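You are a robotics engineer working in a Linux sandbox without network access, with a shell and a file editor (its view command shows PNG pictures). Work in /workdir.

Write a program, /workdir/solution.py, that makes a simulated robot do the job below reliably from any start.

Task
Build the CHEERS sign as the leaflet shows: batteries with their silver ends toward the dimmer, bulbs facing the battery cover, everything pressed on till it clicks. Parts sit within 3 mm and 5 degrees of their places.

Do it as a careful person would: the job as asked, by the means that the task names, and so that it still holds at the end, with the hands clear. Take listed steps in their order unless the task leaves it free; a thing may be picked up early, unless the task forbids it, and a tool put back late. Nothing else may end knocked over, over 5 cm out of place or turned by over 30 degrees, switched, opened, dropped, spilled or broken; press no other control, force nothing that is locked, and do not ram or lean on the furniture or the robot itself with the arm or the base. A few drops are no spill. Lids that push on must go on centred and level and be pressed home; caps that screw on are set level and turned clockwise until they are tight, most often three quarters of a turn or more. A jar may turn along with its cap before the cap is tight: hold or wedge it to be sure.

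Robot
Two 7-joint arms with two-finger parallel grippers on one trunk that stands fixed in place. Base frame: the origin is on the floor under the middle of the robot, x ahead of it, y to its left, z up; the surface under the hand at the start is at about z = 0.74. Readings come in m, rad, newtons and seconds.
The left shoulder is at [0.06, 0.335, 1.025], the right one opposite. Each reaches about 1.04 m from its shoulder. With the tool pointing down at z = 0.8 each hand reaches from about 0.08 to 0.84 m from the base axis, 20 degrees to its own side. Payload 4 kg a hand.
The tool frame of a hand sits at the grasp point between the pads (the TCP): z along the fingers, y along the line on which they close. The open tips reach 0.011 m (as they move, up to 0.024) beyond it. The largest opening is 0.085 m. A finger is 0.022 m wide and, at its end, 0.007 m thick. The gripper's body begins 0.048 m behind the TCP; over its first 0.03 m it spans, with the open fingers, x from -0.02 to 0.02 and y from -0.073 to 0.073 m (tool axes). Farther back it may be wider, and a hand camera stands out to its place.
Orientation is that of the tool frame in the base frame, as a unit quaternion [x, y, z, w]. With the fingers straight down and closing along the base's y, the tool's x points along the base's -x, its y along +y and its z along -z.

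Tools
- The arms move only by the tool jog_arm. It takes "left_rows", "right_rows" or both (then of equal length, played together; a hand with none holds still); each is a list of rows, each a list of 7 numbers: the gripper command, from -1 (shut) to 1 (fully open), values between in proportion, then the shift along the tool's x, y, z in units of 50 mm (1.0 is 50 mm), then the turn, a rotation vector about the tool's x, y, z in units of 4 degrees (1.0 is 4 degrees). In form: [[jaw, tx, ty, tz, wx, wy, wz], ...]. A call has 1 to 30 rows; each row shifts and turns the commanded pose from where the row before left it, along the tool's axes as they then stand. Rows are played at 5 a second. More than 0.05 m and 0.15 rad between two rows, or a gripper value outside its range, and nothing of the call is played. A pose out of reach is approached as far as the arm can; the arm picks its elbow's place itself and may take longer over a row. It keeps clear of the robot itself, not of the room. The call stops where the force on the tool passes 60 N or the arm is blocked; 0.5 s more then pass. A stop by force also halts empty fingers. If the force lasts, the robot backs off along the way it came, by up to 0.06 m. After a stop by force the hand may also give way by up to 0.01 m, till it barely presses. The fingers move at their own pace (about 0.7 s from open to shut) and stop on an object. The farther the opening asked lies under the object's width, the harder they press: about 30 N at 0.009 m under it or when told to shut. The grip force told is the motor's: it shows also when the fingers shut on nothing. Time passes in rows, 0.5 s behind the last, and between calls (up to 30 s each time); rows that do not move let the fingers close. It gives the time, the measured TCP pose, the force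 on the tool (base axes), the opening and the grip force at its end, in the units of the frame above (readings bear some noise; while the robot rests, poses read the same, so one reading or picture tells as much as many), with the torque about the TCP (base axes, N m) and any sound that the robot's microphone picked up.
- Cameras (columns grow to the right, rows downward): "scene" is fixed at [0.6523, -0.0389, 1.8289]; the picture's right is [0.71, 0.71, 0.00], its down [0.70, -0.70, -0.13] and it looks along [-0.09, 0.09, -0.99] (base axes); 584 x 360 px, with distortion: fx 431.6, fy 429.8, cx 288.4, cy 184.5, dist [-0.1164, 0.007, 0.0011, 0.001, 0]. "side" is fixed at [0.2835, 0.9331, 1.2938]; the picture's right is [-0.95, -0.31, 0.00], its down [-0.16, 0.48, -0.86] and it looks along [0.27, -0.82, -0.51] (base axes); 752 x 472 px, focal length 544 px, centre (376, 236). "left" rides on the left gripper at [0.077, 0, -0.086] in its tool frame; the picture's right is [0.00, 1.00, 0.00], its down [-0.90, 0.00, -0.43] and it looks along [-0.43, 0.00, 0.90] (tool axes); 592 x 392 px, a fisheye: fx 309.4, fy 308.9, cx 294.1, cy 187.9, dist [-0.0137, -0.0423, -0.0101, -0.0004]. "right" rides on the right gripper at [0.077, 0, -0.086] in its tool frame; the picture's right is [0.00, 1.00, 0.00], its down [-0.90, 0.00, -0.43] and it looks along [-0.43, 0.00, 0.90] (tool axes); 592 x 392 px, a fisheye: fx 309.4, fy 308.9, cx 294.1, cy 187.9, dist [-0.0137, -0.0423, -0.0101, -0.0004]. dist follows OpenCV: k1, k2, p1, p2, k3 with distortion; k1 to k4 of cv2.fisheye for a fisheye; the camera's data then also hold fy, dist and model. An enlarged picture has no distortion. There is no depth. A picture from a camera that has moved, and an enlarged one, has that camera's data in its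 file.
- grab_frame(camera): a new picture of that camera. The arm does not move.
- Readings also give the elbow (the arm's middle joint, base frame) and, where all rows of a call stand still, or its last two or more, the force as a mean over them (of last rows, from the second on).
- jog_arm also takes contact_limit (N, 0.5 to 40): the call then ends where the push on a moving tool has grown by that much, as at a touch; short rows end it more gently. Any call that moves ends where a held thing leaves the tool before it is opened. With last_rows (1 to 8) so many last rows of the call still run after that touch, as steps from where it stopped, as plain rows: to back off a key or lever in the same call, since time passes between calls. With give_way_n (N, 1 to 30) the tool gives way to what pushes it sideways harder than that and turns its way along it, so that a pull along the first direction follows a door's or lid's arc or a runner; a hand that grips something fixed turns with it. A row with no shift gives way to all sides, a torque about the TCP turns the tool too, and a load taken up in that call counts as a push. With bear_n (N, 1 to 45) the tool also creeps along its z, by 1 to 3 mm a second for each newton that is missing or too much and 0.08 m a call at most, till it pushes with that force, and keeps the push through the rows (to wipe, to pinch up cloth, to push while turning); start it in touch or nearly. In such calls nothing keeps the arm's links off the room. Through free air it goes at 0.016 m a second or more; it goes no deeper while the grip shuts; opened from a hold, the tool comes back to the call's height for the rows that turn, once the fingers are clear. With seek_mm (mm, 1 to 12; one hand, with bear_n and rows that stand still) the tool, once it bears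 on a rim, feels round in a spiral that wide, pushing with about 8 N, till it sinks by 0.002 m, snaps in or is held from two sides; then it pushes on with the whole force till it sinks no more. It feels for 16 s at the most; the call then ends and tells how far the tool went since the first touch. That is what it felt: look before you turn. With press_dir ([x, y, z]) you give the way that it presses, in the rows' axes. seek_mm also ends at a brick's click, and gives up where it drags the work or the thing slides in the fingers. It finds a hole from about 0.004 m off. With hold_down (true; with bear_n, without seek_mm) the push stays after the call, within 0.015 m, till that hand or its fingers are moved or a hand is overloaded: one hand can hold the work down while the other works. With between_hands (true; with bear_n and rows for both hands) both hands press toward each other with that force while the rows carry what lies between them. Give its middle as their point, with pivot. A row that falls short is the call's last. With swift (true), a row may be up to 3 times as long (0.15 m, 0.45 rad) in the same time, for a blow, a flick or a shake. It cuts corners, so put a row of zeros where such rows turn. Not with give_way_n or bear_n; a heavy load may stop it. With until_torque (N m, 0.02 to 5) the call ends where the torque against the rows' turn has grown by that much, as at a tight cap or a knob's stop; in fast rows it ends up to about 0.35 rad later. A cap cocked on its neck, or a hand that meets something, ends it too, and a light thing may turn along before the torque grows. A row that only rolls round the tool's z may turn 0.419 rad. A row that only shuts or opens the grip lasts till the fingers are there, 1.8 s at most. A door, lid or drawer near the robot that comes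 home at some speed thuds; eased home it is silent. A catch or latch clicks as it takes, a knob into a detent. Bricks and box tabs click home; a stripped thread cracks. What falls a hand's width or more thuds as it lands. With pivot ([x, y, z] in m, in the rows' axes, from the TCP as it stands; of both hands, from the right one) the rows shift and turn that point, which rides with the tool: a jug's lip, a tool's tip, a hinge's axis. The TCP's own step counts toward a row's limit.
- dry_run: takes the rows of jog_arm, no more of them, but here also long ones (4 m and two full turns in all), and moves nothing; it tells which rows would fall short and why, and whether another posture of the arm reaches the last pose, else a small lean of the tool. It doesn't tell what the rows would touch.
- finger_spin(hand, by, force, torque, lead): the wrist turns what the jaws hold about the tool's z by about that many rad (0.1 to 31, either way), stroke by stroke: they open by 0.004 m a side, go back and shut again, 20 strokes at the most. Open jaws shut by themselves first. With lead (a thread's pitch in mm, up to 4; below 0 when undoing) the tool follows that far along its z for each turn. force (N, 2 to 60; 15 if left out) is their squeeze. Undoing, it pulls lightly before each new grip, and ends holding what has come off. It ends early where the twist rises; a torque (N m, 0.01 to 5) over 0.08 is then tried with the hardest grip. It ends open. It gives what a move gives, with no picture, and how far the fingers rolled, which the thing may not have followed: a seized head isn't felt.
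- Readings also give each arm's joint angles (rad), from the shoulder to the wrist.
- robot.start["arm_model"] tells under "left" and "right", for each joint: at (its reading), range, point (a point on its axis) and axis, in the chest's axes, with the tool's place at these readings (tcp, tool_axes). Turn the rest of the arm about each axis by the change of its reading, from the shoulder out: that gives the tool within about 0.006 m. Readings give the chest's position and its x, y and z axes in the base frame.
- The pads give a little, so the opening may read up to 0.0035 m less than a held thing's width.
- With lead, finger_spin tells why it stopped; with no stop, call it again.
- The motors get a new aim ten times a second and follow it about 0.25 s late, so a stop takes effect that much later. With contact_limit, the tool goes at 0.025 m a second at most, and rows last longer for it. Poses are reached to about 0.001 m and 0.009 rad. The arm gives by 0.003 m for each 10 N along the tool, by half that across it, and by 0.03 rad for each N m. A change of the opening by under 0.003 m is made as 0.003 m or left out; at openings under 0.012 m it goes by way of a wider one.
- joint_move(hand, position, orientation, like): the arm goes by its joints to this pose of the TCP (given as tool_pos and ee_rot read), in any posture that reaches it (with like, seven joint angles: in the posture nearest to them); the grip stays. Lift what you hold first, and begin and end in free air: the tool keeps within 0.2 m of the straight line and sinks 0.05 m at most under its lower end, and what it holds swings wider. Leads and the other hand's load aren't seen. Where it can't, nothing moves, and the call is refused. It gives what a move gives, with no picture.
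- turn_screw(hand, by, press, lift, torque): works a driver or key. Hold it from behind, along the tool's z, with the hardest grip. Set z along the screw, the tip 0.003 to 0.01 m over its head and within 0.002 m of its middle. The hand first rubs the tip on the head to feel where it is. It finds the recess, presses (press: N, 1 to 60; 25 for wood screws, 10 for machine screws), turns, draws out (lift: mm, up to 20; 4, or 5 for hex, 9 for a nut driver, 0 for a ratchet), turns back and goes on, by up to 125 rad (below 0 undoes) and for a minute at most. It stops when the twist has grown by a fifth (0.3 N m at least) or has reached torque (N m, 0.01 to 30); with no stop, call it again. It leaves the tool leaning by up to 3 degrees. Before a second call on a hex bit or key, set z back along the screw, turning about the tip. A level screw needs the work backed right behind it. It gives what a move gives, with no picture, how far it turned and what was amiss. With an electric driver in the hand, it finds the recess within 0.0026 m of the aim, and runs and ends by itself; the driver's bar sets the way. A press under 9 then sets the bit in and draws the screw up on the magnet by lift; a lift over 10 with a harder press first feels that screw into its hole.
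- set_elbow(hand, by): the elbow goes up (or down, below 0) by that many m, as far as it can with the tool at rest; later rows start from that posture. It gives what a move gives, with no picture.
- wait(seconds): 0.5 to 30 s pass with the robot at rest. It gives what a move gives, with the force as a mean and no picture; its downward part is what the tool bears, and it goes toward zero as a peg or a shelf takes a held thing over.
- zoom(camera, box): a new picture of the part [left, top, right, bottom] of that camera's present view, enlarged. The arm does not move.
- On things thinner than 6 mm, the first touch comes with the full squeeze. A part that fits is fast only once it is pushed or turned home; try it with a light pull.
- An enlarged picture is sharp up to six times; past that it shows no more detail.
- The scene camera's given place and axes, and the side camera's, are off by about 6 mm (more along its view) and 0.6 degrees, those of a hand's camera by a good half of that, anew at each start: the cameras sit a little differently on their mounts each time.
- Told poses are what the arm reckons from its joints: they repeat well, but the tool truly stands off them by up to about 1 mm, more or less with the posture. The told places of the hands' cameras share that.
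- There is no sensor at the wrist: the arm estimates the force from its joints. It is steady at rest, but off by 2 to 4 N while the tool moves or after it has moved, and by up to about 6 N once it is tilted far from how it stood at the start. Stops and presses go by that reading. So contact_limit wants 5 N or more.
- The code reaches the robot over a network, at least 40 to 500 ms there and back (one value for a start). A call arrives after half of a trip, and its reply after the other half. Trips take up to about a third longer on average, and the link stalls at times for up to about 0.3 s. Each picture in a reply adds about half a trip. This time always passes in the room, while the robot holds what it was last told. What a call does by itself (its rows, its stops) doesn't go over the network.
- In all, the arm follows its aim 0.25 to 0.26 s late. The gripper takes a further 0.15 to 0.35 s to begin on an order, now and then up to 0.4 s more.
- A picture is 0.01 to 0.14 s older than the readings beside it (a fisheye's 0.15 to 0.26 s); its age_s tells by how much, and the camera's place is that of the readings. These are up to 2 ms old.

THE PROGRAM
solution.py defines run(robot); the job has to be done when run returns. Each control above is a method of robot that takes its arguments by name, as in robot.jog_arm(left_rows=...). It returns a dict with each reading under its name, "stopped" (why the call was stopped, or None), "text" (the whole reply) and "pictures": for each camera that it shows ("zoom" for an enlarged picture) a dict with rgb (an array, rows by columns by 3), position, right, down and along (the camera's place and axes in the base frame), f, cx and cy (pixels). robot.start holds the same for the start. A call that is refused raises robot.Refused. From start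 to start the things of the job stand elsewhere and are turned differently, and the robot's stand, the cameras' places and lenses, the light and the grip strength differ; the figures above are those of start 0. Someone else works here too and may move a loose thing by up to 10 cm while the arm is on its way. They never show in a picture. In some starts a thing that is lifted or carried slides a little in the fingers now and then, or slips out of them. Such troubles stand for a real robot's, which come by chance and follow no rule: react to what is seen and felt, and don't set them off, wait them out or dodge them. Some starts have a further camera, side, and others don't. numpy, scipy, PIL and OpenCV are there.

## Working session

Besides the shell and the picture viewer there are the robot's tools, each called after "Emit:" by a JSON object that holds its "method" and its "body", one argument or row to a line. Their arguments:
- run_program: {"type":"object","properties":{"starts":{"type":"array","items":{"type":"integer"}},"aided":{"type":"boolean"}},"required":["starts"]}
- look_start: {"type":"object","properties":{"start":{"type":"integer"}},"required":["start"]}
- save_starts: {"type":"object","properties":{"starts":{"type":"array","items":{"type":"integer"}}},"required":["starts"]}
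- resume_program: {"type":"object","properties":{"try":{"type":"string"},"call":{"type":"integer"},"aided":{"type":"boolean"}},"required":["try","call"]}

Start 0 reads:
time_s: 0.0
left_tool_pos: [0.4377, 0.1405, 1.0604]
left_ee_rot: [-0.001, 1.0, 0.0, 0.0]
left_wrist_force: [0.0, 0.0, 0.0]
left_moment: [0.0, 0.0, 0.0]
left_width: 0.0851
left_finger_force: 0.1
left_joint angles: [-0.054, 0.361, -0.745, 1.468, 0.246, 1.407, 2.443]
left_elbow: [0.2038, 0.3451, 1.42]
right_tool_pos: [0.4868, -0.2419, 0.9936]
right_ee_rot: [0.0, 1.0, 0.0, 0.0]
right_wrist_force: [0.0, 0.0, 0.0]
right_moment: [0.0, 0.0, 0.0]
right_width: 0.0851
right_finger_force: 0.1
right_joint angles: [-0.447, 0.546, -1.026, 1.58, 0.482, 1.29, 2.491]
right_elbow: [0.249, -0.4298, 1.387]
chest position: [0.0002, -0.0001, 1.0249]
chest axes: [[1.0, 0.0004, 0.0], [-0.0004, 1.0, 0.0], [0.0, 0.0, 1.0]]
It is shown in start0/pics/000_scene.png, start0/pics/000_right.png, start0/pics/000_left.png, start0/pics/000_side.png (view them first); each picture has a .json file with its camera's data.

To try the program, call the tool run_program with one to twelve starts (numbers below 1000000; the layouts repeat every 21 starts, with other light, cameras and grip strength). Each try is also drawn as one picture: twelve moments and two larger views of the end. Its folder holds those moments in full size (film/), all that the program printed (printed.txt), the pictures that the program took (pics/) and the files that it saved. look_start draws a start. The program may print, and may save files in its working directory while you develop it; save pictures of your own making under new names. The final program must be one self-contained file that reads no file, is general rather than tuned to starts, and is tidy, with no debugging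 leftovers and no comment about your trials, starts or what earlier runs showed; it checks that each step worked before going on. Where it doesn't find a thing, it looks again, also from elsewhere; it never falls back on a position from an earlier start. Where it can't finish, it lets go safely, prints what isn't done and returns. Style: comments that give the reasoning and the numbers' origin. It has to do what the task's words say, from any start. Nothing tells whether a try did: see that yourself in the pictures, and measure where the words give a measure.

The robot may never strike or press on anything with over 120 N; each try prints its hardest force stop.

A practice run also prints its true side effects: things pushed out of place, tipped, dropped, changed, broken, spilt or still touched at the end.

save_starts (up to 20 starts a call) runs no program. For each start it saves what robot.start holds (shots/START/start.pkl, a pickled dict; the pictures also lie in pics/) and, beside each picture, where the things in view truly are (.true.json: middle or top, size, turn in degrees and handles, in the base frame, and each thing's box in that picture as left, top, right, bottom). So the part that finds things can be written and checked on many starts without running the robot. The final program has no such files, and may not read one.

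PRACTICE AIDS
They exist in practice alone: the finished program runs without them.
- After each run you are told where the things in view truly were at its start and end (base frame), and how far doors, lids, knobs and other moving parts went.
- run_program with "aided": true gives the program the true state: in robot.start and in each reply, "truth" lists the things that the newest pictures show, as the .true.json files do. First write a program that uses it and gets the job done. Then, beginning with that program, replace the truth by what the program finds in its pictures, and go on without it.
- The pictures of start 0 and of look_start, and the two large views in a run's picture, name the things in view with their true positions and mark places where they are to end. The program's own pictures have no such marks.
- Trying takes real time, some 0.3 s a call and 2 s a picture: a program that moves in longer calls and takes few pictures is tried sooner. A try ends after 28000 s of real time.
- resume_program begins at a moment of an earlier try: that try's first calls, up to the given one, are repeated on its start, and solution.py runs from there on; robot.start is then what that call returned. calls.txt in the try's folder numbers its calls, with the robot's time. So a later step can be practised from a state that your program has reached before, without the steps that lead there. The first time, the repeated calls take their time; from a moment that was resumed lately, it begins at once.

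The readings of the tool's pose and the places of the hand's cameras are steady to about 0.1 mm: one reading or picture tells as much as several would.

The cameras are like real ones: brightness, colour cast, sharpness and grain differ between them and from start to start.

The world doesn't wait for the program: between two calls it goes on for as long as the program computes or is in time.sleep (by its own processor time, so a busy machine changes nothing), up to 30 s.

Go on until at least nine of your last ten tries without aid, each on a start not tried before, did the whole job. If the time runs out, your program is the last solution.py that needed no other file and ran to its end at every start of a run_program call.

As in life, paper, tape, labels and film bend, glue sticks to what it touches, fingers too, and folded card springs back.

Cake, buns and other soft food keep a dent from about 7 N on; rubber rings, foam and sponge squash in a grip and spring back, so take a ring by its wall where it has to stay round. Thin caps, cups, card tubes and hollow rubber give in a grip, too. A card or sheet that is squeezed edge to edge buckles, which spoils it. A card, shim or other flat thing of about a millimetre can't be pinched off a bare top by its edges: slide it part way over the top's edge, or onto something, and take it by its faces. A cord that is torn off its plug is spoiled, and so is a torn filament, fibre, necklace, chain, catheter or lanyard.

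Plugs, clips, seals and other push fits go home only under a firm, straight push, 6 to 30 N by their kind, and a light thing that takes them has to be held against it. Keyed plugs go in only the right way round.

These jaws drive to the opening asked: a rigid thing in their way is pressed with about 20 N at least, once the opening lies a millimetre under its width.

```bash
cd /workdir; ls -laR . | head -60; cat start0/pics/*.json; nproc; free -g; python3 -V; pip list 2>/dev/null | head -50
```

```text
.:
total 16
drwxr-xr-x  4 agent agent 4096 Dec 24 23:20 .
drwxr-xr-x 22 root  root  4096 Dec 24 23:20 ..
drwxr-xr-x  2 agent agent 4096 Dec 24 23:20 pics
drwxr-xr-x  3 agent agent 4096 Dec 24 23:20 start0

./pics:
total 8
drwxr-xr-x 2 agent agent 4096 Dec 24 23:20 .
drwxr-xr-x 4 agent agent 4096 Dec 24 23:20 ..

./start0:
total 12
drwxr-xr-x 3 agent agent 4096 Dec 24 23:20 .
drwxr-xr-x 4 agent agent 4096 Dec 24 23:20 ..
drwxr-xr-x 2 agent agent 4096 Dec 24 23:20 pics

./start0/pics:
total 1448
drwxr-xr-x 2 agent agent   4096 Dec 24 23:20 .
drwxr-xr-x 3 agent agent   4096 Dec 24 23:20 ..
-rw-r--r-- 1 agent agent    275 Jan  1  1970 000_left.json
-rw-r--r-- 1 agent agent 337883 Jan  1  1970 000_left.png
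-rw-r--r-- 1 agent agent    275 Jan  1  1970 000_right.json
-rw-r--r-- 1 agent agent 268780 Jan  1  1970 000_right.png
-rw-r--r-- 1 agent agent    272 Jan  1  1970 000_scene.json
-rw-r--r-- 1 agent agent 321753 Jan  1  1970 000_scene.png
-rw-r--r-- 1 agent agent    197 Jan  1  1970 000_side.json
-rw-r--r-- 1 agent agent 522869 Jan  1  1970 000_side.png
{"position": [0.3613, 0.139, 1.1471], "right": [-0.0016, 1.0, -0.0021], "down": [0.9025, 0.0024, 0.4306], "along": [0.4306, -0.0013, -0.9025], "f": 309.4, "cx": 294.1, "cy": 187.9, "fy": 308.9, "dist": [-0.0137, -0.0423, -0.0101, -0.0004], "model": "fisheye", "age_s": 0.177}{"position": [0.4095, -0.2416, 1.0793], "right": [-0.0012, 1.0, -0.0018], "down": [0.9023, 0.0019, 0.431], "along": [0.431, -0.0011, -0.9023], "f": 309.4, "cx": 294.1, "cy": 187.9, "fy": 308.9, "dist": [-0.0137, -0.0423, -0.0101, -0.0004], "model": "fisheye", "age_s": 0.232}{"position": [0.6523, -0.0389, 1.8289], "right": [0.7083, 0.706, 0.0], "down": [0.7001, -0.7024, -0.1284], "along": [-0.0907, 0.091, -0.9917], "f": 431.6, "cx": 288.4, "cy": 184.5, "fy": 429.8, "dist": [-0.1164, 0.007, 0.0011, 0.001, 0], "model": "radial", "age_s": 0.122}{"position": [0.2835, 0.9331, 1.2938], "right": [-0.9499, -0.3126, 0.0], "down": [-0.1593, 0.484, -0.8605], "along": [0.269, -0.8174, -0.5095], "f": 544.2, "cx": 376.0, "cy": 236.0, "age_s": 0.117}2
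               total        used        free      shared  buff/cache   available
Mem:               3           0           3           0           0           3
Swap:              0           0           0
Python 3.13.15
```

View /workdir/start0/pics/000_scene.png

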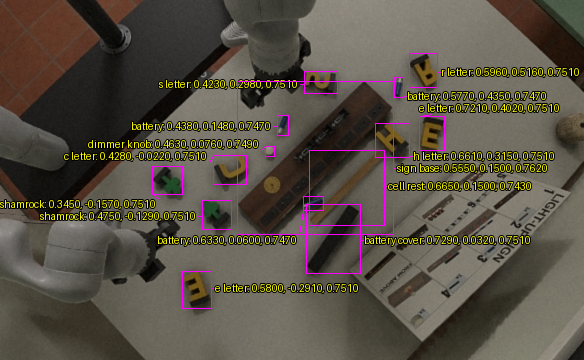

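View /workdir/start0/pics/000_right.png

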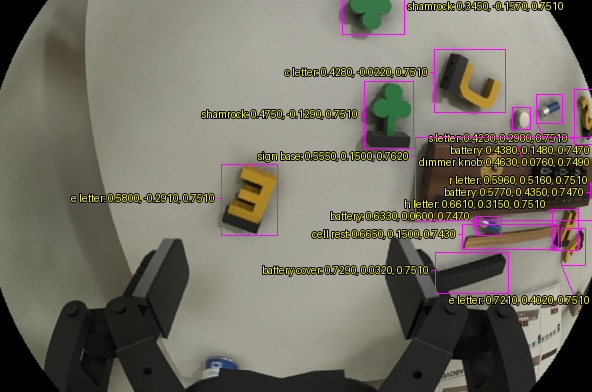

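View /workdir/start0/pics/000_left.png

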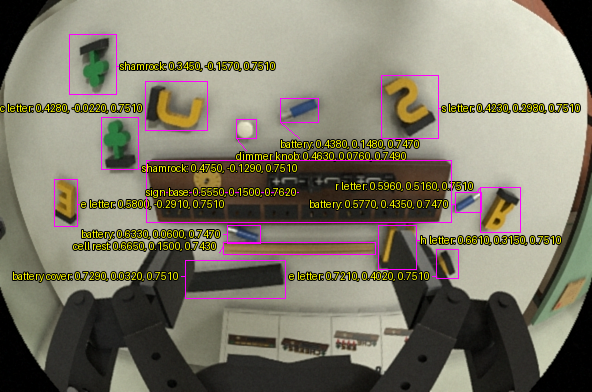

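View /workdir/start0/pics/000_side.png

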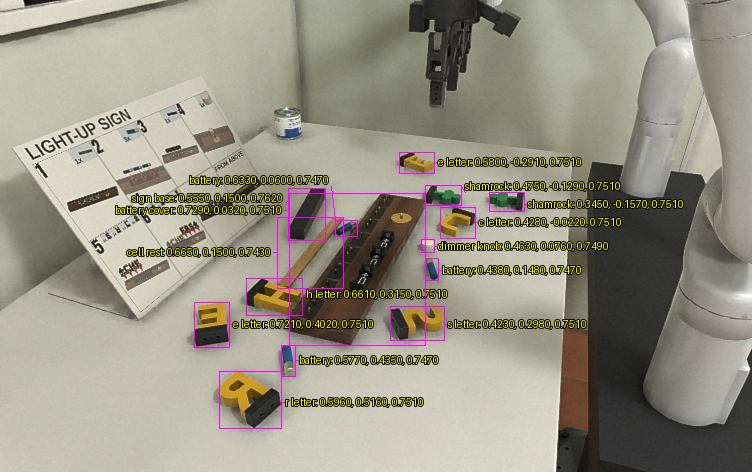

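Emit:
{"method": "save_starts", "body": {
  "starts": [0,1,2,3,4,5,6,7,8,9,10,11,12,13,14,15,16,17,18,19]
}}

```text
shots/0: start.pkl, pics/000_scene.true.json, pics/000_right.true.json, pics/000_left.true.json, pics/000_side.true.json
shots/1: start.pkl, pics/000_scene.true.json, pics/000_right.true.json, pics/000_left.true.json, pics/000_side.true.json
shots/2: start.pkl, pics/000_scene.true.json, pics/000_right.true.json, pics/000_left.true.json, pics/000_side.true.json
shots/3: start.pkl, pics/000_scene.true.json, pics/000_right.true.json, pics/000_left.true.json, pics/000_side.true.json
shots/4: start.pkl, pics/000_scene.true.json, pics/000_right.true.json, pics/000_left.true.json, pics/000_side.true.json
shots/5: start.pkl, pics/000_scene.true.json, pics/000_right.true.json, pics/000_left.true.json, pics/000_side.true.json
shots/6: start.pkl, pics/000_scene.true.json, pics/000_right.true.json, pics/000_left.true.json, pics/000_side.true.json
shots/7: start.pkl, pics/000_scene.true.json, pics/000_right.true.json, pics/000_left.true.json, pics/000_side.true.json
shots/8: start.pkl, pics/000_scene.true.json, pics/000_right.true.json, pics/000_left.true.json, pics/000_side.true.json
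shots/9: start.pkl, pics/000_scene.true.json, pics/000_right.true.json, pics/000_left.true.json, pics/000_side.true.json
shots/10: start.pkl, pics/000_scene.true.json, pics/000_right.true.json, pics/000_left.true.json, pics/000_side.true.json
shots/11: start.pkl, pics/000_scene.true.json, pics/000_right.true.json, pics/000_left.true.json, pics/000_side.true.json
shots/12: start.pkl, pics/000_scene.true.json, pics/000_right.true.json, pics/000_left.true.json, pics/000_side.true.json
shots/13: start.pkl, pics/000_scene.true.json, pics/000_right.true.json, pics/000_left.true.json, pics/000_side.true.json
shots/14: start.pkl, pics/000_scene.true.json, pics/000_right.true.json, pics/000_left.true.json, pics/000_side.true.json
shots/15: start.pkl, pics/000_scene.true.json, pics/000_right.true.json, pics/000_left.true.json, pics/000_side.true.json
shots/16: start.pkl, pics/000_scene.true.json, pics/000_right.true.json, pics/000_left.true.json, pics/000_side.true.json
shots/17: start.pkl, pics/000_scene.true.json, pics/000_right.true.json, pics/000_left.true.json, pics/000_side.true.json
shots/18: start.pkl, pics/000_scene.true.json, pics/000_right.true.json, pics/000_left.true.json, pics/000_side.true.json
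shots/19: start.pkl, pics/000_scene.true.json, pics/000_right.true.json, pics/000_left.true.json, pics/000_side.true.json
```

```bash
cd /workdir; ls shots shots/0 shots/0/pics; cat shots/0/pics/*scene*.true.json; python3 -c "
import numpy, scipy, cv2, PIL; print(numpy.__version__, scipy.__version__, cv2.__version__, PIL.__version__)"; python3 -c "import matplotlib" ; python3 -c "import torch"; python3 -c "import numba"; python3 -c "import sklearn"; which gcc g++
```

```text
shots:
0
1
10
11
12
13
14
15
16
17
18
19
2
3
4
5
6
7
8
9

shots/0:
pics
start.pkl

shots/0/pics:
000_left.json
000_left.png
000_left.true.json
000_right.json
000_right.png
000_right.true.json
000_scene.json
000_scene.png
000_scene.true.json
000_side.json
000_side.png
000_side.true.json
{"time_s": 0.0, "things": [{"name": "battery", "centre": [0.633, 0.06, 0.747], "size": [0.05, 0.014, 0.014], "yaw": -111.0, "tilt": 0, "foot_top_z": [0.74, 0.754], "box": [303, 196, 323, 210]}, {"name": "battery", "centre": [0.577, 0.435, 0.747], "size": [0.05, 0.014, 0.014], "yaw": 123.0, "tilt": 0, "foot_top_z": [0.74, 0.754], "box": [394, 77, 403, 97]}, {"name": "battery", "centre": [0.438, 0.148, 0.747], "size": [0.05, 0.014, 0.014], "yaw": -66.0, "tilt": 0, "foot_top_z": [0.74, 0.754], "box": [277, 115, 288, 135]}, {"name": "battery cover", "centre": [0.729, 0.032, 0.751], "size": [0.184, 0.031, 0.023], "yaw": 100.0, "tilt": 0, "foot_top_z": [0.74, 0.763], "box": [306, 204, 360, 273]}, {"name": "dimmer knob", "centre": [0.463, 0.076, 0.749], "size": [0.023, 0.023, 0.018], "yaw": 169.0, "tilt": 0, "foot_top_z": [0.74, 0.757], "box": [265, 146, 274, 156]}, {"name": "shamrock", "centre": [0.475, -0.129, 0.751], "size": [0.047, 0.023, 0.073], "yaw": -91.0, "tilt": 92, "foot_top_z": [0.738, 0.763], "box": [202, 200,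 231, 229]}, {"name": "c letter", "centre": [0.428, -0.022, 0.751], "size": [0.047, 0.023, 0.076], "yaw": 163.0, "tilt": 92, "foot_top_z": [0.738, 0.763], "box": [213, 155, 246, 184]}, {"name": "h letter", "centre": [0.661, 0.315, 0.751], "size": [0.047, 0.023, 0.076], "yaw": -93.0, "tilt": 92, "foot_top_z": [0.738, 0.763], "box": [375, 123, 409, 157]}, {"name": "e letter", "centre": [0.721, 0.402, 0.751], "size": [0.047, 0.023, 0.076], "yaw": 33.0, "tilt": 92, "foot_top_z": [0.738, 0.763], "box": [419, 116, 444, 150]}, {"name": "e letter", "centre": [0.58, -0.291, 0.751], "size": [0.047, 0.023, 0.076], "yaw": -113.0, "tilt": 92, "foot_top_z": [0.738, 0.763], "box": [182, 271, 211, 308]}, {"name": "r letter", "centre": [0.596, 0.516, 0.751], "size": [0.047, 0.023, 0.076], "yaw": 72.0, "tilt": 92, "foot_top_z": [0.738, 0.763], "box": [409, 53, 437, 87]}, {"name": "s letter", "centre": [0.423, 0.298, 0.751], "size": [0.047, 0.023, 0.076], "yaw": -56.0, "tilt": 92, "foot_top_z": [0.738, 0.763], "box": [304, 71, 337, 93]}, {"name": "shamrock", "centre": [0.345, -0.157, 0.751], "size": [0.047, 0.023, 0.073], "yaw": 93.0, "tilt": 92, "foot_top_z": [0.738, 0.763], "box": [152, 166, 182, 194]}, {"name": "sign base", "centre": [0.555, 0.15, 0.762], "size": [0.45, 0.1, 0.045], "yaw": -90.0, "tilt": 0, "foot_top_z": [0.74, 0.785], "box": [237, 81, 393, 234]}, {"name": "cell rest", "centre": [0.665, 0.15, 0.743], "size": [0.25, 0.021, 0.006], "yaw": -90.0, "tilt": 0, "foot_top_z": [0.74, 0.746], "box": [309, 150, 384, 225]}]}2.3.5 1.16.1 4.12.0 12.3.0Traceback (most recent call last):
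  File "<string>", line 1, in <module>
    import matplotlib
ModuleNotFoundError: No module named 'matplotlib'
Traceback (most recent call last):
  File "<string>", line 1, in <module>
    import torch
ModuleNotFoundError: No module named 'torch'
Traceback (most recent call last):
  File "<string>", line 1, in <module>
    import numba
ModuleNotFoundError: No module named 'numba'
Traceback (most recent call last):
  File "<string>", line 1, in <module>
    import sklearn
ModuleNotFoundError: No module named 'sklearn'
which: no gcc in (/usr/local/sbin:/usr/local/bin:/usr/sbin:/usr/bin:/sbin:/bin)
which: no g++ in (/usr/local/sbin:/usr/local/bin:/usr/sbin:/usr/bin:/sbin:/bin)
```

```bash
cd /workdir; python3 -c "
import pickle, json, numpy as np
s=pickle.load(open('shots/0/start.pkl','rb'))
for k,v in s.items():
    if k=='pictures':
        for c,p in v.items(): print(c,{a:(b.shape if a=='rgb' else b) for a,b in p.items()})
    else: print(k,v)
for i in range(20):
    t=json.load(open(f'shots/{i}/pics/000_scene.true.json'))
    s=pickle.load(open(f'shots/{i}/start.pkl','rb'))
    print(i, s['left_tool_pos'], s['right_tool_pos'], {c:(p['rgb'].shape[:2],p['position'],p['f']) for c,p in s['pictures'].items() if c in ('scene','side')})
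    for x in t['things']: print('   ',x['name'],x['centre'],x['size'],x['yaw'],x['tilt'])
" | head -150
```

```text
stopped None
text time_s: 0.0
left_tool_pos: [0.4377, 0.1405, 1.0604]
left_ee_rot: [-0.001, 1.0, 0.0, 0.0]
left_wrist_force: [0.0, 0.0, 0.0]
left_moment: [0.0, 0.0, 0.0]
left_width: 0.0851
left_finger_force: 0.1
left_joint angles: [-0.054, 0.361, -0.745, 1.468, 0.246, 1.407, 2.443]
left_elbow: [0.2038, 0.3451, 1.42]
right_tool_pos: [0.4868, -0.2419, 0.9936]
right_ee_rot: [0.0, 1.0, 0.0, 0.0]
right_wrist_force: [0.0, 0.0, 0.0]
right_moment: [0.0, 0.0, 0.0]
right_width: 0.0851
right_finger_force: 0.1
right_joint angles: [-0.447, 0.546, -1.026, 1.58, 0.482, 1.29, 2.491]
right_elbow: [0.249, -0.4298, 1.387]
chest position: [0.0002, -0.0001, 1.0249]
chest axes: [[1.0, 0.0004, 0.0], [-0.0004, 1.0, 0.0], [0.0, 0.0, 1.0]]
time_s 0.0
left_tool_pos [0.4377, 0.1405, 1.0604]
left_ee_rot [-0.001, 1.0, 0.0, 0.0]
left_wrist_force [0.0, 0.0, 0.0]
left_moment [0.0, 0.0, 0.0]
left_width 0.0851
left_finger_force 0.1
left_joint angles [-0.054, 0.361, -0.745, 1.468, 0.246, 1.407, 2.443]
left_elbow [0.2038, 0.3451, 1.42]
right_tool_pos [0.4868, -0.2419, 0.9936]
right_ee_rot [0.0, 1.0, 0.0, 0.0]
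right_wrist_force [0.0, 0.0, 0.0]
right_moment [0.0, 0.0, 0.0]
right_width 0.0851
right_finger_force 0.1
right_joint angles [-0.447, 0.546, -1.026, 1.58, 0.482, 1.29, 2.491]
right_elbow [0.249, -0.4298, 1.387]
chest position [0.0002, -0.0001, 1.0249]
chest axes [[1.0, 0.0004, 0.0], [-0.0004, 1.0, 0.0], [0.0, 0.0, 1.0]]
scene {'position': array([ 0.6523, -0.0389,  1.8289]), 'right': array([0.7083, 0.706 , 0.    ]), 'down': array([ 0.7001, -0.7024, -0.1284]), 'along': array([-0.0907,  0.091 , -0.9917]), 'f': 431.6, 'cx': 288.4, 'cy': 184.5, 'fy': 429.8, 'dist': array([-0.1164,  0.007 ,  0.0011,  0.001 ,  0.    ]), 'model': 'radial', 'age_s': 0.122, 'rgb': (360, 584, 3)}
right {'position': array([ 0.4095, -0.2416,  1.0793]), 'right': array([-0.0012,  1.    , -0.0018]), 'down': array([0.9023, 0.0019, 0.431 ]), 'along': array([ 0.431 , -0.0011, -0.9023]), 'f': 309.4, 'cx': 294.1, 'cy': 187.9, 'fy': 308.9, 'dist': array([-0.0137, -0.0423, -0.0101, -0.0004]), 'model': 'fisheye', 'age_s': 0.232, 'rgb': (392, 592, 3)}
left {'position': array([0.3613, 0.139 , 1.1471]), 'right': array([-0.0016,  1.    , -0.0021]), 'down': array([0.9025, 0.0024, 0.4306]), 'along': array([ 0.4306, -0.0013, -0.9025]), 'f': 309.4, 'cx': 294.1, 'cy': 187.9, 'fy': 308.9, 'dist': array([-0.0137, -0.0423, -0.0101, -0.0004]), 'model': 'fisheye', 'age_s': 0.177, 'rgb': (392, 592, 3)}
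side {'position': array([0.2835, 0.9331, 1.2938]), 'right': array([-0.9499, -0.3126,  0.    ]), 'down': array([-0.1593,  0.484 , -0.8605]), 'along': array([ 0.269 , -0.8174, -0.5095]), 'f': 544.2, 'cx': 376.0, 'cy': 236.0, 'age_s': 0.117, 'rgb': (472, 752, 3)}
arm_model {'left': {'at': [-0.05463, 0.36198, -0.74526, 1.46852, 0.24557, 1.40674, 2.44259], 'range': [[-3.05433, 3.05433], [-2.19911, 2.19911], [-3.05433, 3.05433], [0.03491, 2.53073], [-3.05433, 3.05433], [-2.04204, 2.04204], [-3.05433, 3.05433]], 'point': [[0.06, 0.33, -0.1284], [0.0597, 0.3354, 0.0], [0.1338, 0.3458, 0.1967], [0.2044, 0.345, 0.395], [0.3581, 0.2078, 0.3625], [0.438, 0.1405, 0.3451], [0.4378, 0.1404, 0.1777]], 'axis': [[0.0, 0.0, -1.0], [-0.0545, 0.9985, 0.0], [0.3537, 0.0193, 0.9352], [0.5931, 0.7684, -0.2402], [0.7556, -0.6343, -0.1635], [0.643, 0.7659, -0.0003], [-0.0003, -0.0001, -1.0]], 'slides': [False, False, False, False, False, False, False], 'tcp': [0.4378, 0.1403, 0.0356], 'tool_axes': [[-1.0, -0.0006, 0.0003], [-0.0006, 1.0, -0.0001], [-0.0003, -0.0001, -1.0]]}, 'right': {'at': [-0.4475, 0.54646, -1.02713, 1.5804, 0.48119, 1.28997, 2.49093], 'range': [[-3.05433, 3.05433], [-2.19911, 2.19911], [-3.05433, 3.05433], [0.03491, 2.53073], [-3.05433, 3.05433], [-2.04204, 2.04204], [-3.05433, 3.05433]], 'point': [[0.06, -0.33, -0.1284], [0.0577, -0.3348, 0.0], [0.1535, -0.3879, 0.1797], [0.2493, -0.4302, 0.3623], [0.4058, -0.3039, 0.3074], [0.4867, -0.242, 0.2781], [0.4866, -0.2419, 0.1106]], 'axis': [[0.0, 0.0, 1.0], [0.4328, 0.9015, 0.0], [-0.4685, 0.2249, -0.8544], [-0.4353, 0.7828, 0.4447], [-0.7643, -0.5823, 0.277], [-0.6061, 0.7954, 0.0], [-0.0002, -0.0001, 1.0]], 'slides': [False, False, False, False, False, False, False], 'tcp': [0.4866, -0.2419, -0.0314], 'tool_axes': [[-1.0, -0.0004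, -0.0002], [-0.0004, 1.0, 0.0001], [0.0002, 0.0001, -1.0]]}}
0 [0.4377, 0.1405, 1.0604] [0.4868, -0.2419, 0.9936] {'scene': ((360, 584), array([ 0.6523, -0.0389,  1.8289]), 431.6), 'side': ((472, 752), array([0.2835, 0.9331, 1.2938]), 544.2)}
    battery [0.633, 0.06, 0.747] [0.05, 0.014, 0.014] -111.0 0
    battery [0.577, 0.435, 0.747] [0.05, 0.014, 0.014] 123.0 0
    battery [0.438, 0.148, 0.747] [0.05, 0.014, 0.014] -66.0 0
    battery cover [0.729, 0.032, 0.751] [0.184, 0.031, 0.023] 100.0 0
    dimmer knob [0.463, 0.076, 0.749] [0.023, 0.023, 0.018] 169.0 0
    shamrock [0.475, -0.129, 0.751] [0.047, 0.023, 0.073] -91.0 92
    c letter [0.428, -0.022, 0.751] [0.047, 0.023, 0.076] 163.0 92
    h letter [0.661, 0.315, 0.751] [0.047, 0.023, 0.076] -93.0 92
    e letter [0.721, 0.402, 0.751] [0.047, 0.023, 0.076] 33.0 92
    e letter [0.58, -0.291, 0.751] [0.047, 0.023, 0.076] -113.0 92
    r letter [0.596, 0.516, 0.751] [0.047, 0.023, 0.076] 72.0 92
    s letter [0.423, 0.298, 0.751] [0.047, 0.023, 0.076] -56.0 92
    shamrock [0.345, -0.157, 0.751] [0.047, 0.023, 0.073] 93.0 92
    sign base [0.555, 0.15, 0.762] [0.45, 0.1, 0.045] -90.0 0
    cell rest [0.665, 0.15, 0.743] [0.25, 0.021, 0.006] -90.0 0
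1 [0.5286, 0.1219, 1.0044] [0.4895, -0.2367, 1.0356] {'scene': ((360, 584), array([0.9022, 0.1022, 1.8348]), 415.8), 'side': ((472, 752), array([0.2443, 0.9988, 1.164 ]), 580.0)}
    battery [0.74, 0.235, 0.747] [0.05, 0.014, 0.014] 94.0 0
    battery [0.775, -0.142, 0.747] [0.05, 0.014, 0.014] -82.0 0
    battery [0.786, 0.355, 0.747] [0.05, 0.014, 0.014] 135.0 0
    battery cover [0.778, 0.092, 0.751] [0.184, 0.031, 0.023] -76.0 0
    dimmer knob [0.443, 0.051, 0.749] [0.023, 0.023, 0.018] 35.0 0
    shamrock [0.762, -0.047, 0.751] [0.047, 0.023, 0.073] 102.0 92
    c letter [0.671, -0.148, 0.751] [0.047, 0.023, 0.076] -178.0 92
    h letter [0.492, 0.553, 0.751] [0.047, 0.023, 0.076] -47.0 92
    e letter [0.732, 0.463, 0.751] [0.047, 0.023, 0.076] 12.0 92
    e letter [0.477, -0.262, 0.751] [0.047, 0.023, 0.076] 4.0 92
    r letter [0.672, 0.353, 0.751] [0.047, 0.023, 0.076] 154.0 92
    s letter [0.525, 0.42, 0.751] [0.047, 0.023, 0.076] -164.0 92
    shamrock [0.426, -0.379, 0.751] [0.047, 0.023, 0.073] 109.0 92
    sign base [0.555, 0.1, 0.762] [0.45, 0.1, 0.045] -90.0 0
    cell rest [0.665, 0.1, 0.743] [0.25, 0.021, 0.006] -90.0 0
    leaflet [0.941, 0.105, 0.873] [0.42, 0.193, 0.265] -91.0 0
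2 [0.5062, 0.3519, 1.034] [0.5331, -0.106, 1.0235] {'scene': ((360, 584), array([ 0.2828, -0.1331,  2.1335]), 453.0), 'side': ((472, 752), array([-0.229 ,  1.0798,  1.2384]), 648.4)}
    battery [0.711, 0.333, 0.747] [0.05, 0.014, 0.014] 42.0 0
    battery [0.708, 0.415, 0.747] [0.05, 0.014, 0.014] 161.0 0
    battery [0.394, 0.076, 0.747] [0.05, 0.014, 0.014] -98.0 0
    battery cover [0.73, 0.15, 0.751] [0.184, 0.031, 0.023] -90.0 0
    dimmer knob [0.801, 0.139, 0.749] [0.023, 0.023, 0.018] -45.0 0
    shamrock [0.572, -0.276, 0.751] [0.047, 0.023, 0.073] -95.0 92
    c letter [0.642, -0.132, 0.751] [0.047, 0.023, 0.076] 129.0 92
    h letter [0.481, 0.491, 0.751] [0.047, 0.023, 0.076] 21.0 92
    e letter [0.438, 0.371, 0.751] [0.047, 0.023, 0.076] 164.0 92
    e letter [0.423, 0.15, 0.751] [0.047, 0.023, 0.076] -93.0 92
    r letter [0.627, 0.489, 0.751] [0.047, 0.023, 0.076] 37.0 92
    s letter [0.451, 0.25, 0.751] [0.047, 0.023, 0.076] -161.0 92
    shamrock [0.485, -0.158, 0.751] [0.047, 0.023, 0.073] -123.0 92
    sign base [0.555, 0.15, 0.762] [0.45, 0.1, 0.045] -90.0 0
    cell rest [0.665, 0.15, 0.743] [0.25, 0.021, 0.006] -90.0 0
3 [0.489, 0.2376, 1.029] [0.4871, -0.241, 1.0369] {'scene': ((360, 584), array([ 0.3866, -0.0273,  1.754 ]), 403.7), 'side': ((472, 752), array([0.3196, 0.8719, 1.226 ]), 552.9)}
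    battery [0.754, 0.099, 0.747] [0.05, 0.014, 0.014] 150.0 0
    battery [0.774, -0.092, 0.747] [0.05, 0.014, 0.014] -31.0 0
    battery [0.45, 0.087, 0.747] [0.05, 0.014, 0.014] 97.0 15
    battery cover [0.757, 0.263, 0.751] [0.184, 0.031, 0.023] 92.0 0
    dimmer knob [0.62, -0.172, 0.749] [0.023, 0.023, 0.018] -170.0 0
    shamrock [0.42, -0.026, 0.751] [0.047, 0.023, 0.073] -28.0 92
    c letter [0.705, -0.173, 0.751] [0.047, 0.023, 0.076] 132.0 92
    h letter [0.456, 0.429, 0.751] [0.047, 0.023, 0.076] -85.0 92
    e letter [0.447, 0.156, 0.751] [0.047, 0.023, 0.076] 157.0 92
    e letter [0.758, -0.015, 0.751] [0.047, 0.023, 0.076] 78.0 92
    r letter [0.671, 0.306, 0.751] [0.047, 0.023, 0.076] 84.0 92
    s letter [0.581, 0.364, 0.751] [0.047, 0.023, 0.076] 9.0 92
    shamrock [0.451, -0.189, 0.751] [0.047, 0.023, 0.073] 99.0 92
    sign base [0.555, 0.1, 0.762] [0.45, 0.1, 0.045] -90.0 0
    cell rest [0.665, 0.1, 0.743] [0.25, 0.021, 0.006] -90.0 0
4 [0.4801, 0.2556, 1.0738] [0.5209, -0.1536, 1.015] {'scene': ((360, 584), array([0.4286, 0.2761, 1.8274]), 357.7), 'side': ((472, 752), array([0.4079, 0.9962, 1.1932]), 579.9)}
    battery [0.639, 0.419, 0.747] [0.05, 0.014, 0.014] 103.0 0
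    battery [0.678, 0.197, 0.747] [0.05, 0.014, 0.014] 145.0 90
    battery [0.507, 0.105, 0.747] [0.05, 0.014, 0.014] 145.0 0
    battery cover [0.805, 0.216, 0.751] [0.184, 0.031, 0.023] -108.0 0
    dimmer knob [0.443, 0.0, 0.749] [0.023, 0.023, 0.018] -170.0 0
    shamrock [0.667, -0.269, 0.751] [0.047, 0.023, 0.073] 34.0 92
    c letter [0.524, -0.114, 0.751] [0.047, 0.023, 0.076] -163.0 92
    h letter [0.805, 0.466, 0.751] [0.047, 0.023, 0.076] -59.0 92
    e letter [0.669, 0.526, 0.751] [0.047, 0.023, 0.076] 2.0 92
    e letter [0.748, -0.162, 0.751] [0.047, 0.023, 0.076] 55.0 92
    r letter [0.518, 0.443, 0.751] [0.047, 0.023, 0.076] 176.0 92
    s letter [0.763, 0.372, 0.751] [0.047, 0.023, 0.076] -78.0 92
    shamrock [0.724, -0.068, 0.751] [0.047, 0.023, 0.073] 1.0 92
    sign base [0.605, 0.15, 0.762] [0.45, 0.1, 0.045] -90.0 0
    cell rest [0.724, 0.159, 0.743] [0.25, 0.021, 0.006] -93.0 0
5 [0.3153, 0.5655, 1.0512] [0.4905, -0.2343, 1.0555] {'scene': ((360, 584), array([0.4055, 0.1849, 1.8851]), 410.3), 'side': ((472, 752), array([0.2976, 0.9896, 1.2607]), 633.5)}
    battery [0.756, 0.255, 0.747] [0.05, 0.014, 0.014] -1.0 0
    battery [0.75, 0.18, 0.754] [0.05, 0.014, 0.014] 4.0 0
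    battery [0.752, 0.342, 0.747] [0.05, 0.014, 0.014] -23.0 0
    battery cover [0.824, 0.102, 0.751] [0.184, 0.031, 0.023] -89.0 0
    dimmer knob [0.813, 0.332, 0.749] [0.023, 0.023, 0.018] -68.0 0
    shamrock [0.704, -0.217, 0.751] [0.047, 0.023, 0.073] 0.0 92
    c letter [0.708, -0.31, 0.751] [0.047, 0.023, 0.076] 100.0 92
    h letter [0.83, 0.404, 0.751] [0.047, 0.023, 0.076] 91.0 92
    e letter [0.496, 0.166, 0.751] [0.047, 0.023, 0.076] 1.0 92
    e letter [0.49, 0.053, 0.751] [0.047, 0.023, 0.076] 71.0 92
    r letter [0.624, 0.399, 0.751] [0.047, 0.023, 0.076] -105.0 92
    s letter [0.759, 0.512, 0.751] [0.047, 0.023, 0.076] 42.0 92
    shamrock [0.462, -0.263, 0.751] [0.047, 0.023, 0.073] 26.0 92
6 [0.4451, 0.3121, 1.039] [0.4554, -0.0676, 1.0266] {'scene': ((360, 584), array([0.1014, 0.4896, 2.163 ]), 453.0), 'side': ((472, 752), array([0.1547, 1.0105, 1.2624]), 599.4)}
    battery [0.649, 0.38, 0.747] [0.05, 0.014, 0.014] 151.0 0
    battery [0.595, -0.133, 0.747] [0.05, 0.014, 0.014] -168.0 0
    battery [0.71, -0.252, 0.747] [0.05, 0.014, 0.014] -153.0 0
    battery cover [0.743, 0.151, 0.751] [0.184, 0.031, 0.023] -113.0 0
    dimmer knob [0.703, -0.158, 0.749] [0.023, 0.023, 0.018] 120.0 0
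    shamrock [0.622, -0.335, 0.751] [0.047, 0.023, 0.073] -70.0 92
    c letter [0.441, -0.122, 0.751] [0.047, 0.023, 0.076] -56.0 92
    h letter [0.57, 0.603, 0.751] [0.047, 0.023, 0.076] 150.0 92
    e letter [0.756, 0.458, 0.751] [0.047, 0.023, 0.076] 151.0 92
    e letter [0.644, -0.037, 0.751] [0.047, 0.023, 0.076] -87.0 92Traceback (most recent call last):
  File "<string>", line 12, in <module>
    for x in t['things']: print('   ',x['name'],x['centre'],x['size'],x['yaw'],x['tilt'])
                          ~~~~~^^^^^^^^^^^^^^^^^^^^^^^^^^^^^^^^^^^^^^^^^^^^^^^^^^^^^^^^^^
BrokenPipeError: [Errno 32] Broken pipe
```

```bash
cd /workdir; mkdir -p v; python3 -c "
import pickle, json, numpy as np, cv2
ims=[]
for i in range(20):
    s=pickle.load(open(f'shots/{i}/start.pkl','rb'))
    im=s['pictures']['scene']['rgb'][:,:,::-1].copy()
    im=cv2.resize(im,(584,360))
    cv2.putText(im,str(i)+' '+str(s['pictures']['scene']['rgb'].shape[:2])+(' side' if 'side' in s['pictures'] else ''),(5,20),0,0.6,(0,255,255),2)
    ims.append(im)
    print(i,{c:(p['rgb'].shape[:2],p['f'],p.get('model')) for c,p in s['pictures'].items()})
for k in range(2):
    sub=ims[k*10:k*10+10]+[np.zeros_like(ims[0])]*2
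    cv2.imwrite(f'v/sheet{k}.png',np.vstack([np.hstack(sub[r*3:r*3+3]) for r in range(4)]))
"
```

```text
0 {'scene': ((360, 584), 431.6, 'radial'), 'right': ((392, 592), 309.4, 'fisheye'), 'left': ((392, 592), 309.4, 'fisheye'), 'side': ((472, 752), 544.2, None)}
1 {'scene': ((360, 584), 415.8, 'radial'), 'right': ((392, 592), 309.4, 'fisheye'), 'left': ((392, 592), 309.4, 'fisheye'), 'side': ((472, 752), 580.0, None)}
2 {'scene': ((360, 584), 453.0, 'radial'), 'right': ((392, 592), 309.4, 'fisheye'), 'left': ((392, 592), 309.4, 'fisheye'), 'side': ((472, 752), 648.4, None)}
3 {'scene': ((360, 584), 403.7, 'radial'), 'right': ((392, 592), 309.4, 'fisheye'), 'left': ((392, 592), 309.4, 'fisheye'), 'side': ((472, 752), 552.9, None)}
4 {'scene': ((360, 584), 357.7, 'radial'), 'right': ((392, 592), 309.4, 'fisheye'), 'left': ((392, 592), 309.4, 'fisheye'), 'side': ((472, 752), 579.9, None)}
5 {'scene': ((360, 584), 410.3, 'radial'), 'right': ((392, 592), 309.4, 'fisheye'), 'left': ((392, 592), 309.4, 'fisheye'), 'side': ((472, 752), 633.5, None)}
6 {'scene': ((360, 584), 453.0, 'radial'), 'right': ((392, 592), 309.4, 'fisheye'), 'left': ((392, 592), 309.4, 'fisheye'), 'side': ((472, 752), 599.4, None)}
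7 {'scene': ((360, 584), 453.0, 'radial'), 'right': ((392, 592), 309.4, 'fisheye'), 'left': ((392, 592), 309.4, 'fisheye'), 'side': ((472, 752), 620.7, None)}
8 {'scene': ((360, 584), 391.3, 'radial'), 'right': ((392, 592), 309.4, 'fisheye'), 'left': ((392, 592), 309.4, 'fisheye'), 'side': ((472, 752), 648.4, None)}
9 {'scene': ((360, 584), 358.0, 'radial'), 'right': ((392, 592), 309.4, 'fisheye'), 'left': ((392, 592), 309.4, 'fisheye'), 'side': ((472, 752), 550.0, None)}
10 {'scene': ((360, 584), 453.0, 'radial'), 'right': ((392, 592), 309.4, 'fisheye'), 'left': ((392, 592), 309.4, 'fisheye'), 'side': ((472, 752), 613.8, None)}
11 {'scene': ((360, 584), 437.5, 'radial'), 'right': ((392, 592), 309.4, 'fisheye'), 'left': ((392, 592), 309.4, 'fisheye'), 'side': ((472, 752), 648.4, None)}
12 {'scene': ((360, 584), 453.0, 'radial'), 'right': ((392, 592), 309.4, 'fisheye'), 'left': ((392, 592), 309.4, 'fisheye'), 'side': ((472, 752), 557.7, None)}
13 {'scene': ((360, 584), 453.0, 'radial'), 'right': ((392, 592), 309.4, 'fisheye'), 'left': ((392, 592), 309.4, 'fisheye'), 'side': ((472, 752), 648.4, None)}
14 {'scene': ((360, 584), 337.3, 'radial'), 'right': ((392, 592), 309.4, 'fisheye'), 'left': ((392, 592), 309.4, 'fisheye'), 'side': ((472, 752), 631.1, None)}
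15 {'scene': ((360, 584), 453.0, 'radial'), 'right': ((392, 592), 309.4, 'fisheye'), 'left': ((392, 592), 309.4, 'fisheye'), 'side': ((472, 752), 648.4, None)}
16 {'scene': ((360, 584), 453.0, 'radial'), 'right': ((392, 592), 309.4, 'fisheye'), 'left': ((392, 592), 309.4, 'fisheye'), 'side': ((472, 752), 648.4, None)}
17 {'scene': ((360, 584), 340.9, 'radial'), 'right': ((392, 592), 309.4, 'fisheye'), 'left': ((392, 592), 309.4, 'fisheye'), 'side': ((472, 752), 592.8, None)}
18 {'scene': ((360, 584), 329.5, 'radial'), 'right': ((392, 592), 309.4, 'fisheye'), 'left': ((392, 592), 309.4, 'fisheye'), 'side': ((472, 752), 541.5, None)}
19 {'scene': ((360, 584), 401.5, 'radial'), 'right': ((392, 592), 309.4, 'fisheye'), 'left': ((392, 592), 309.4, 'fisheye'), 'side': ((472, 752), 648.4, None)}
```

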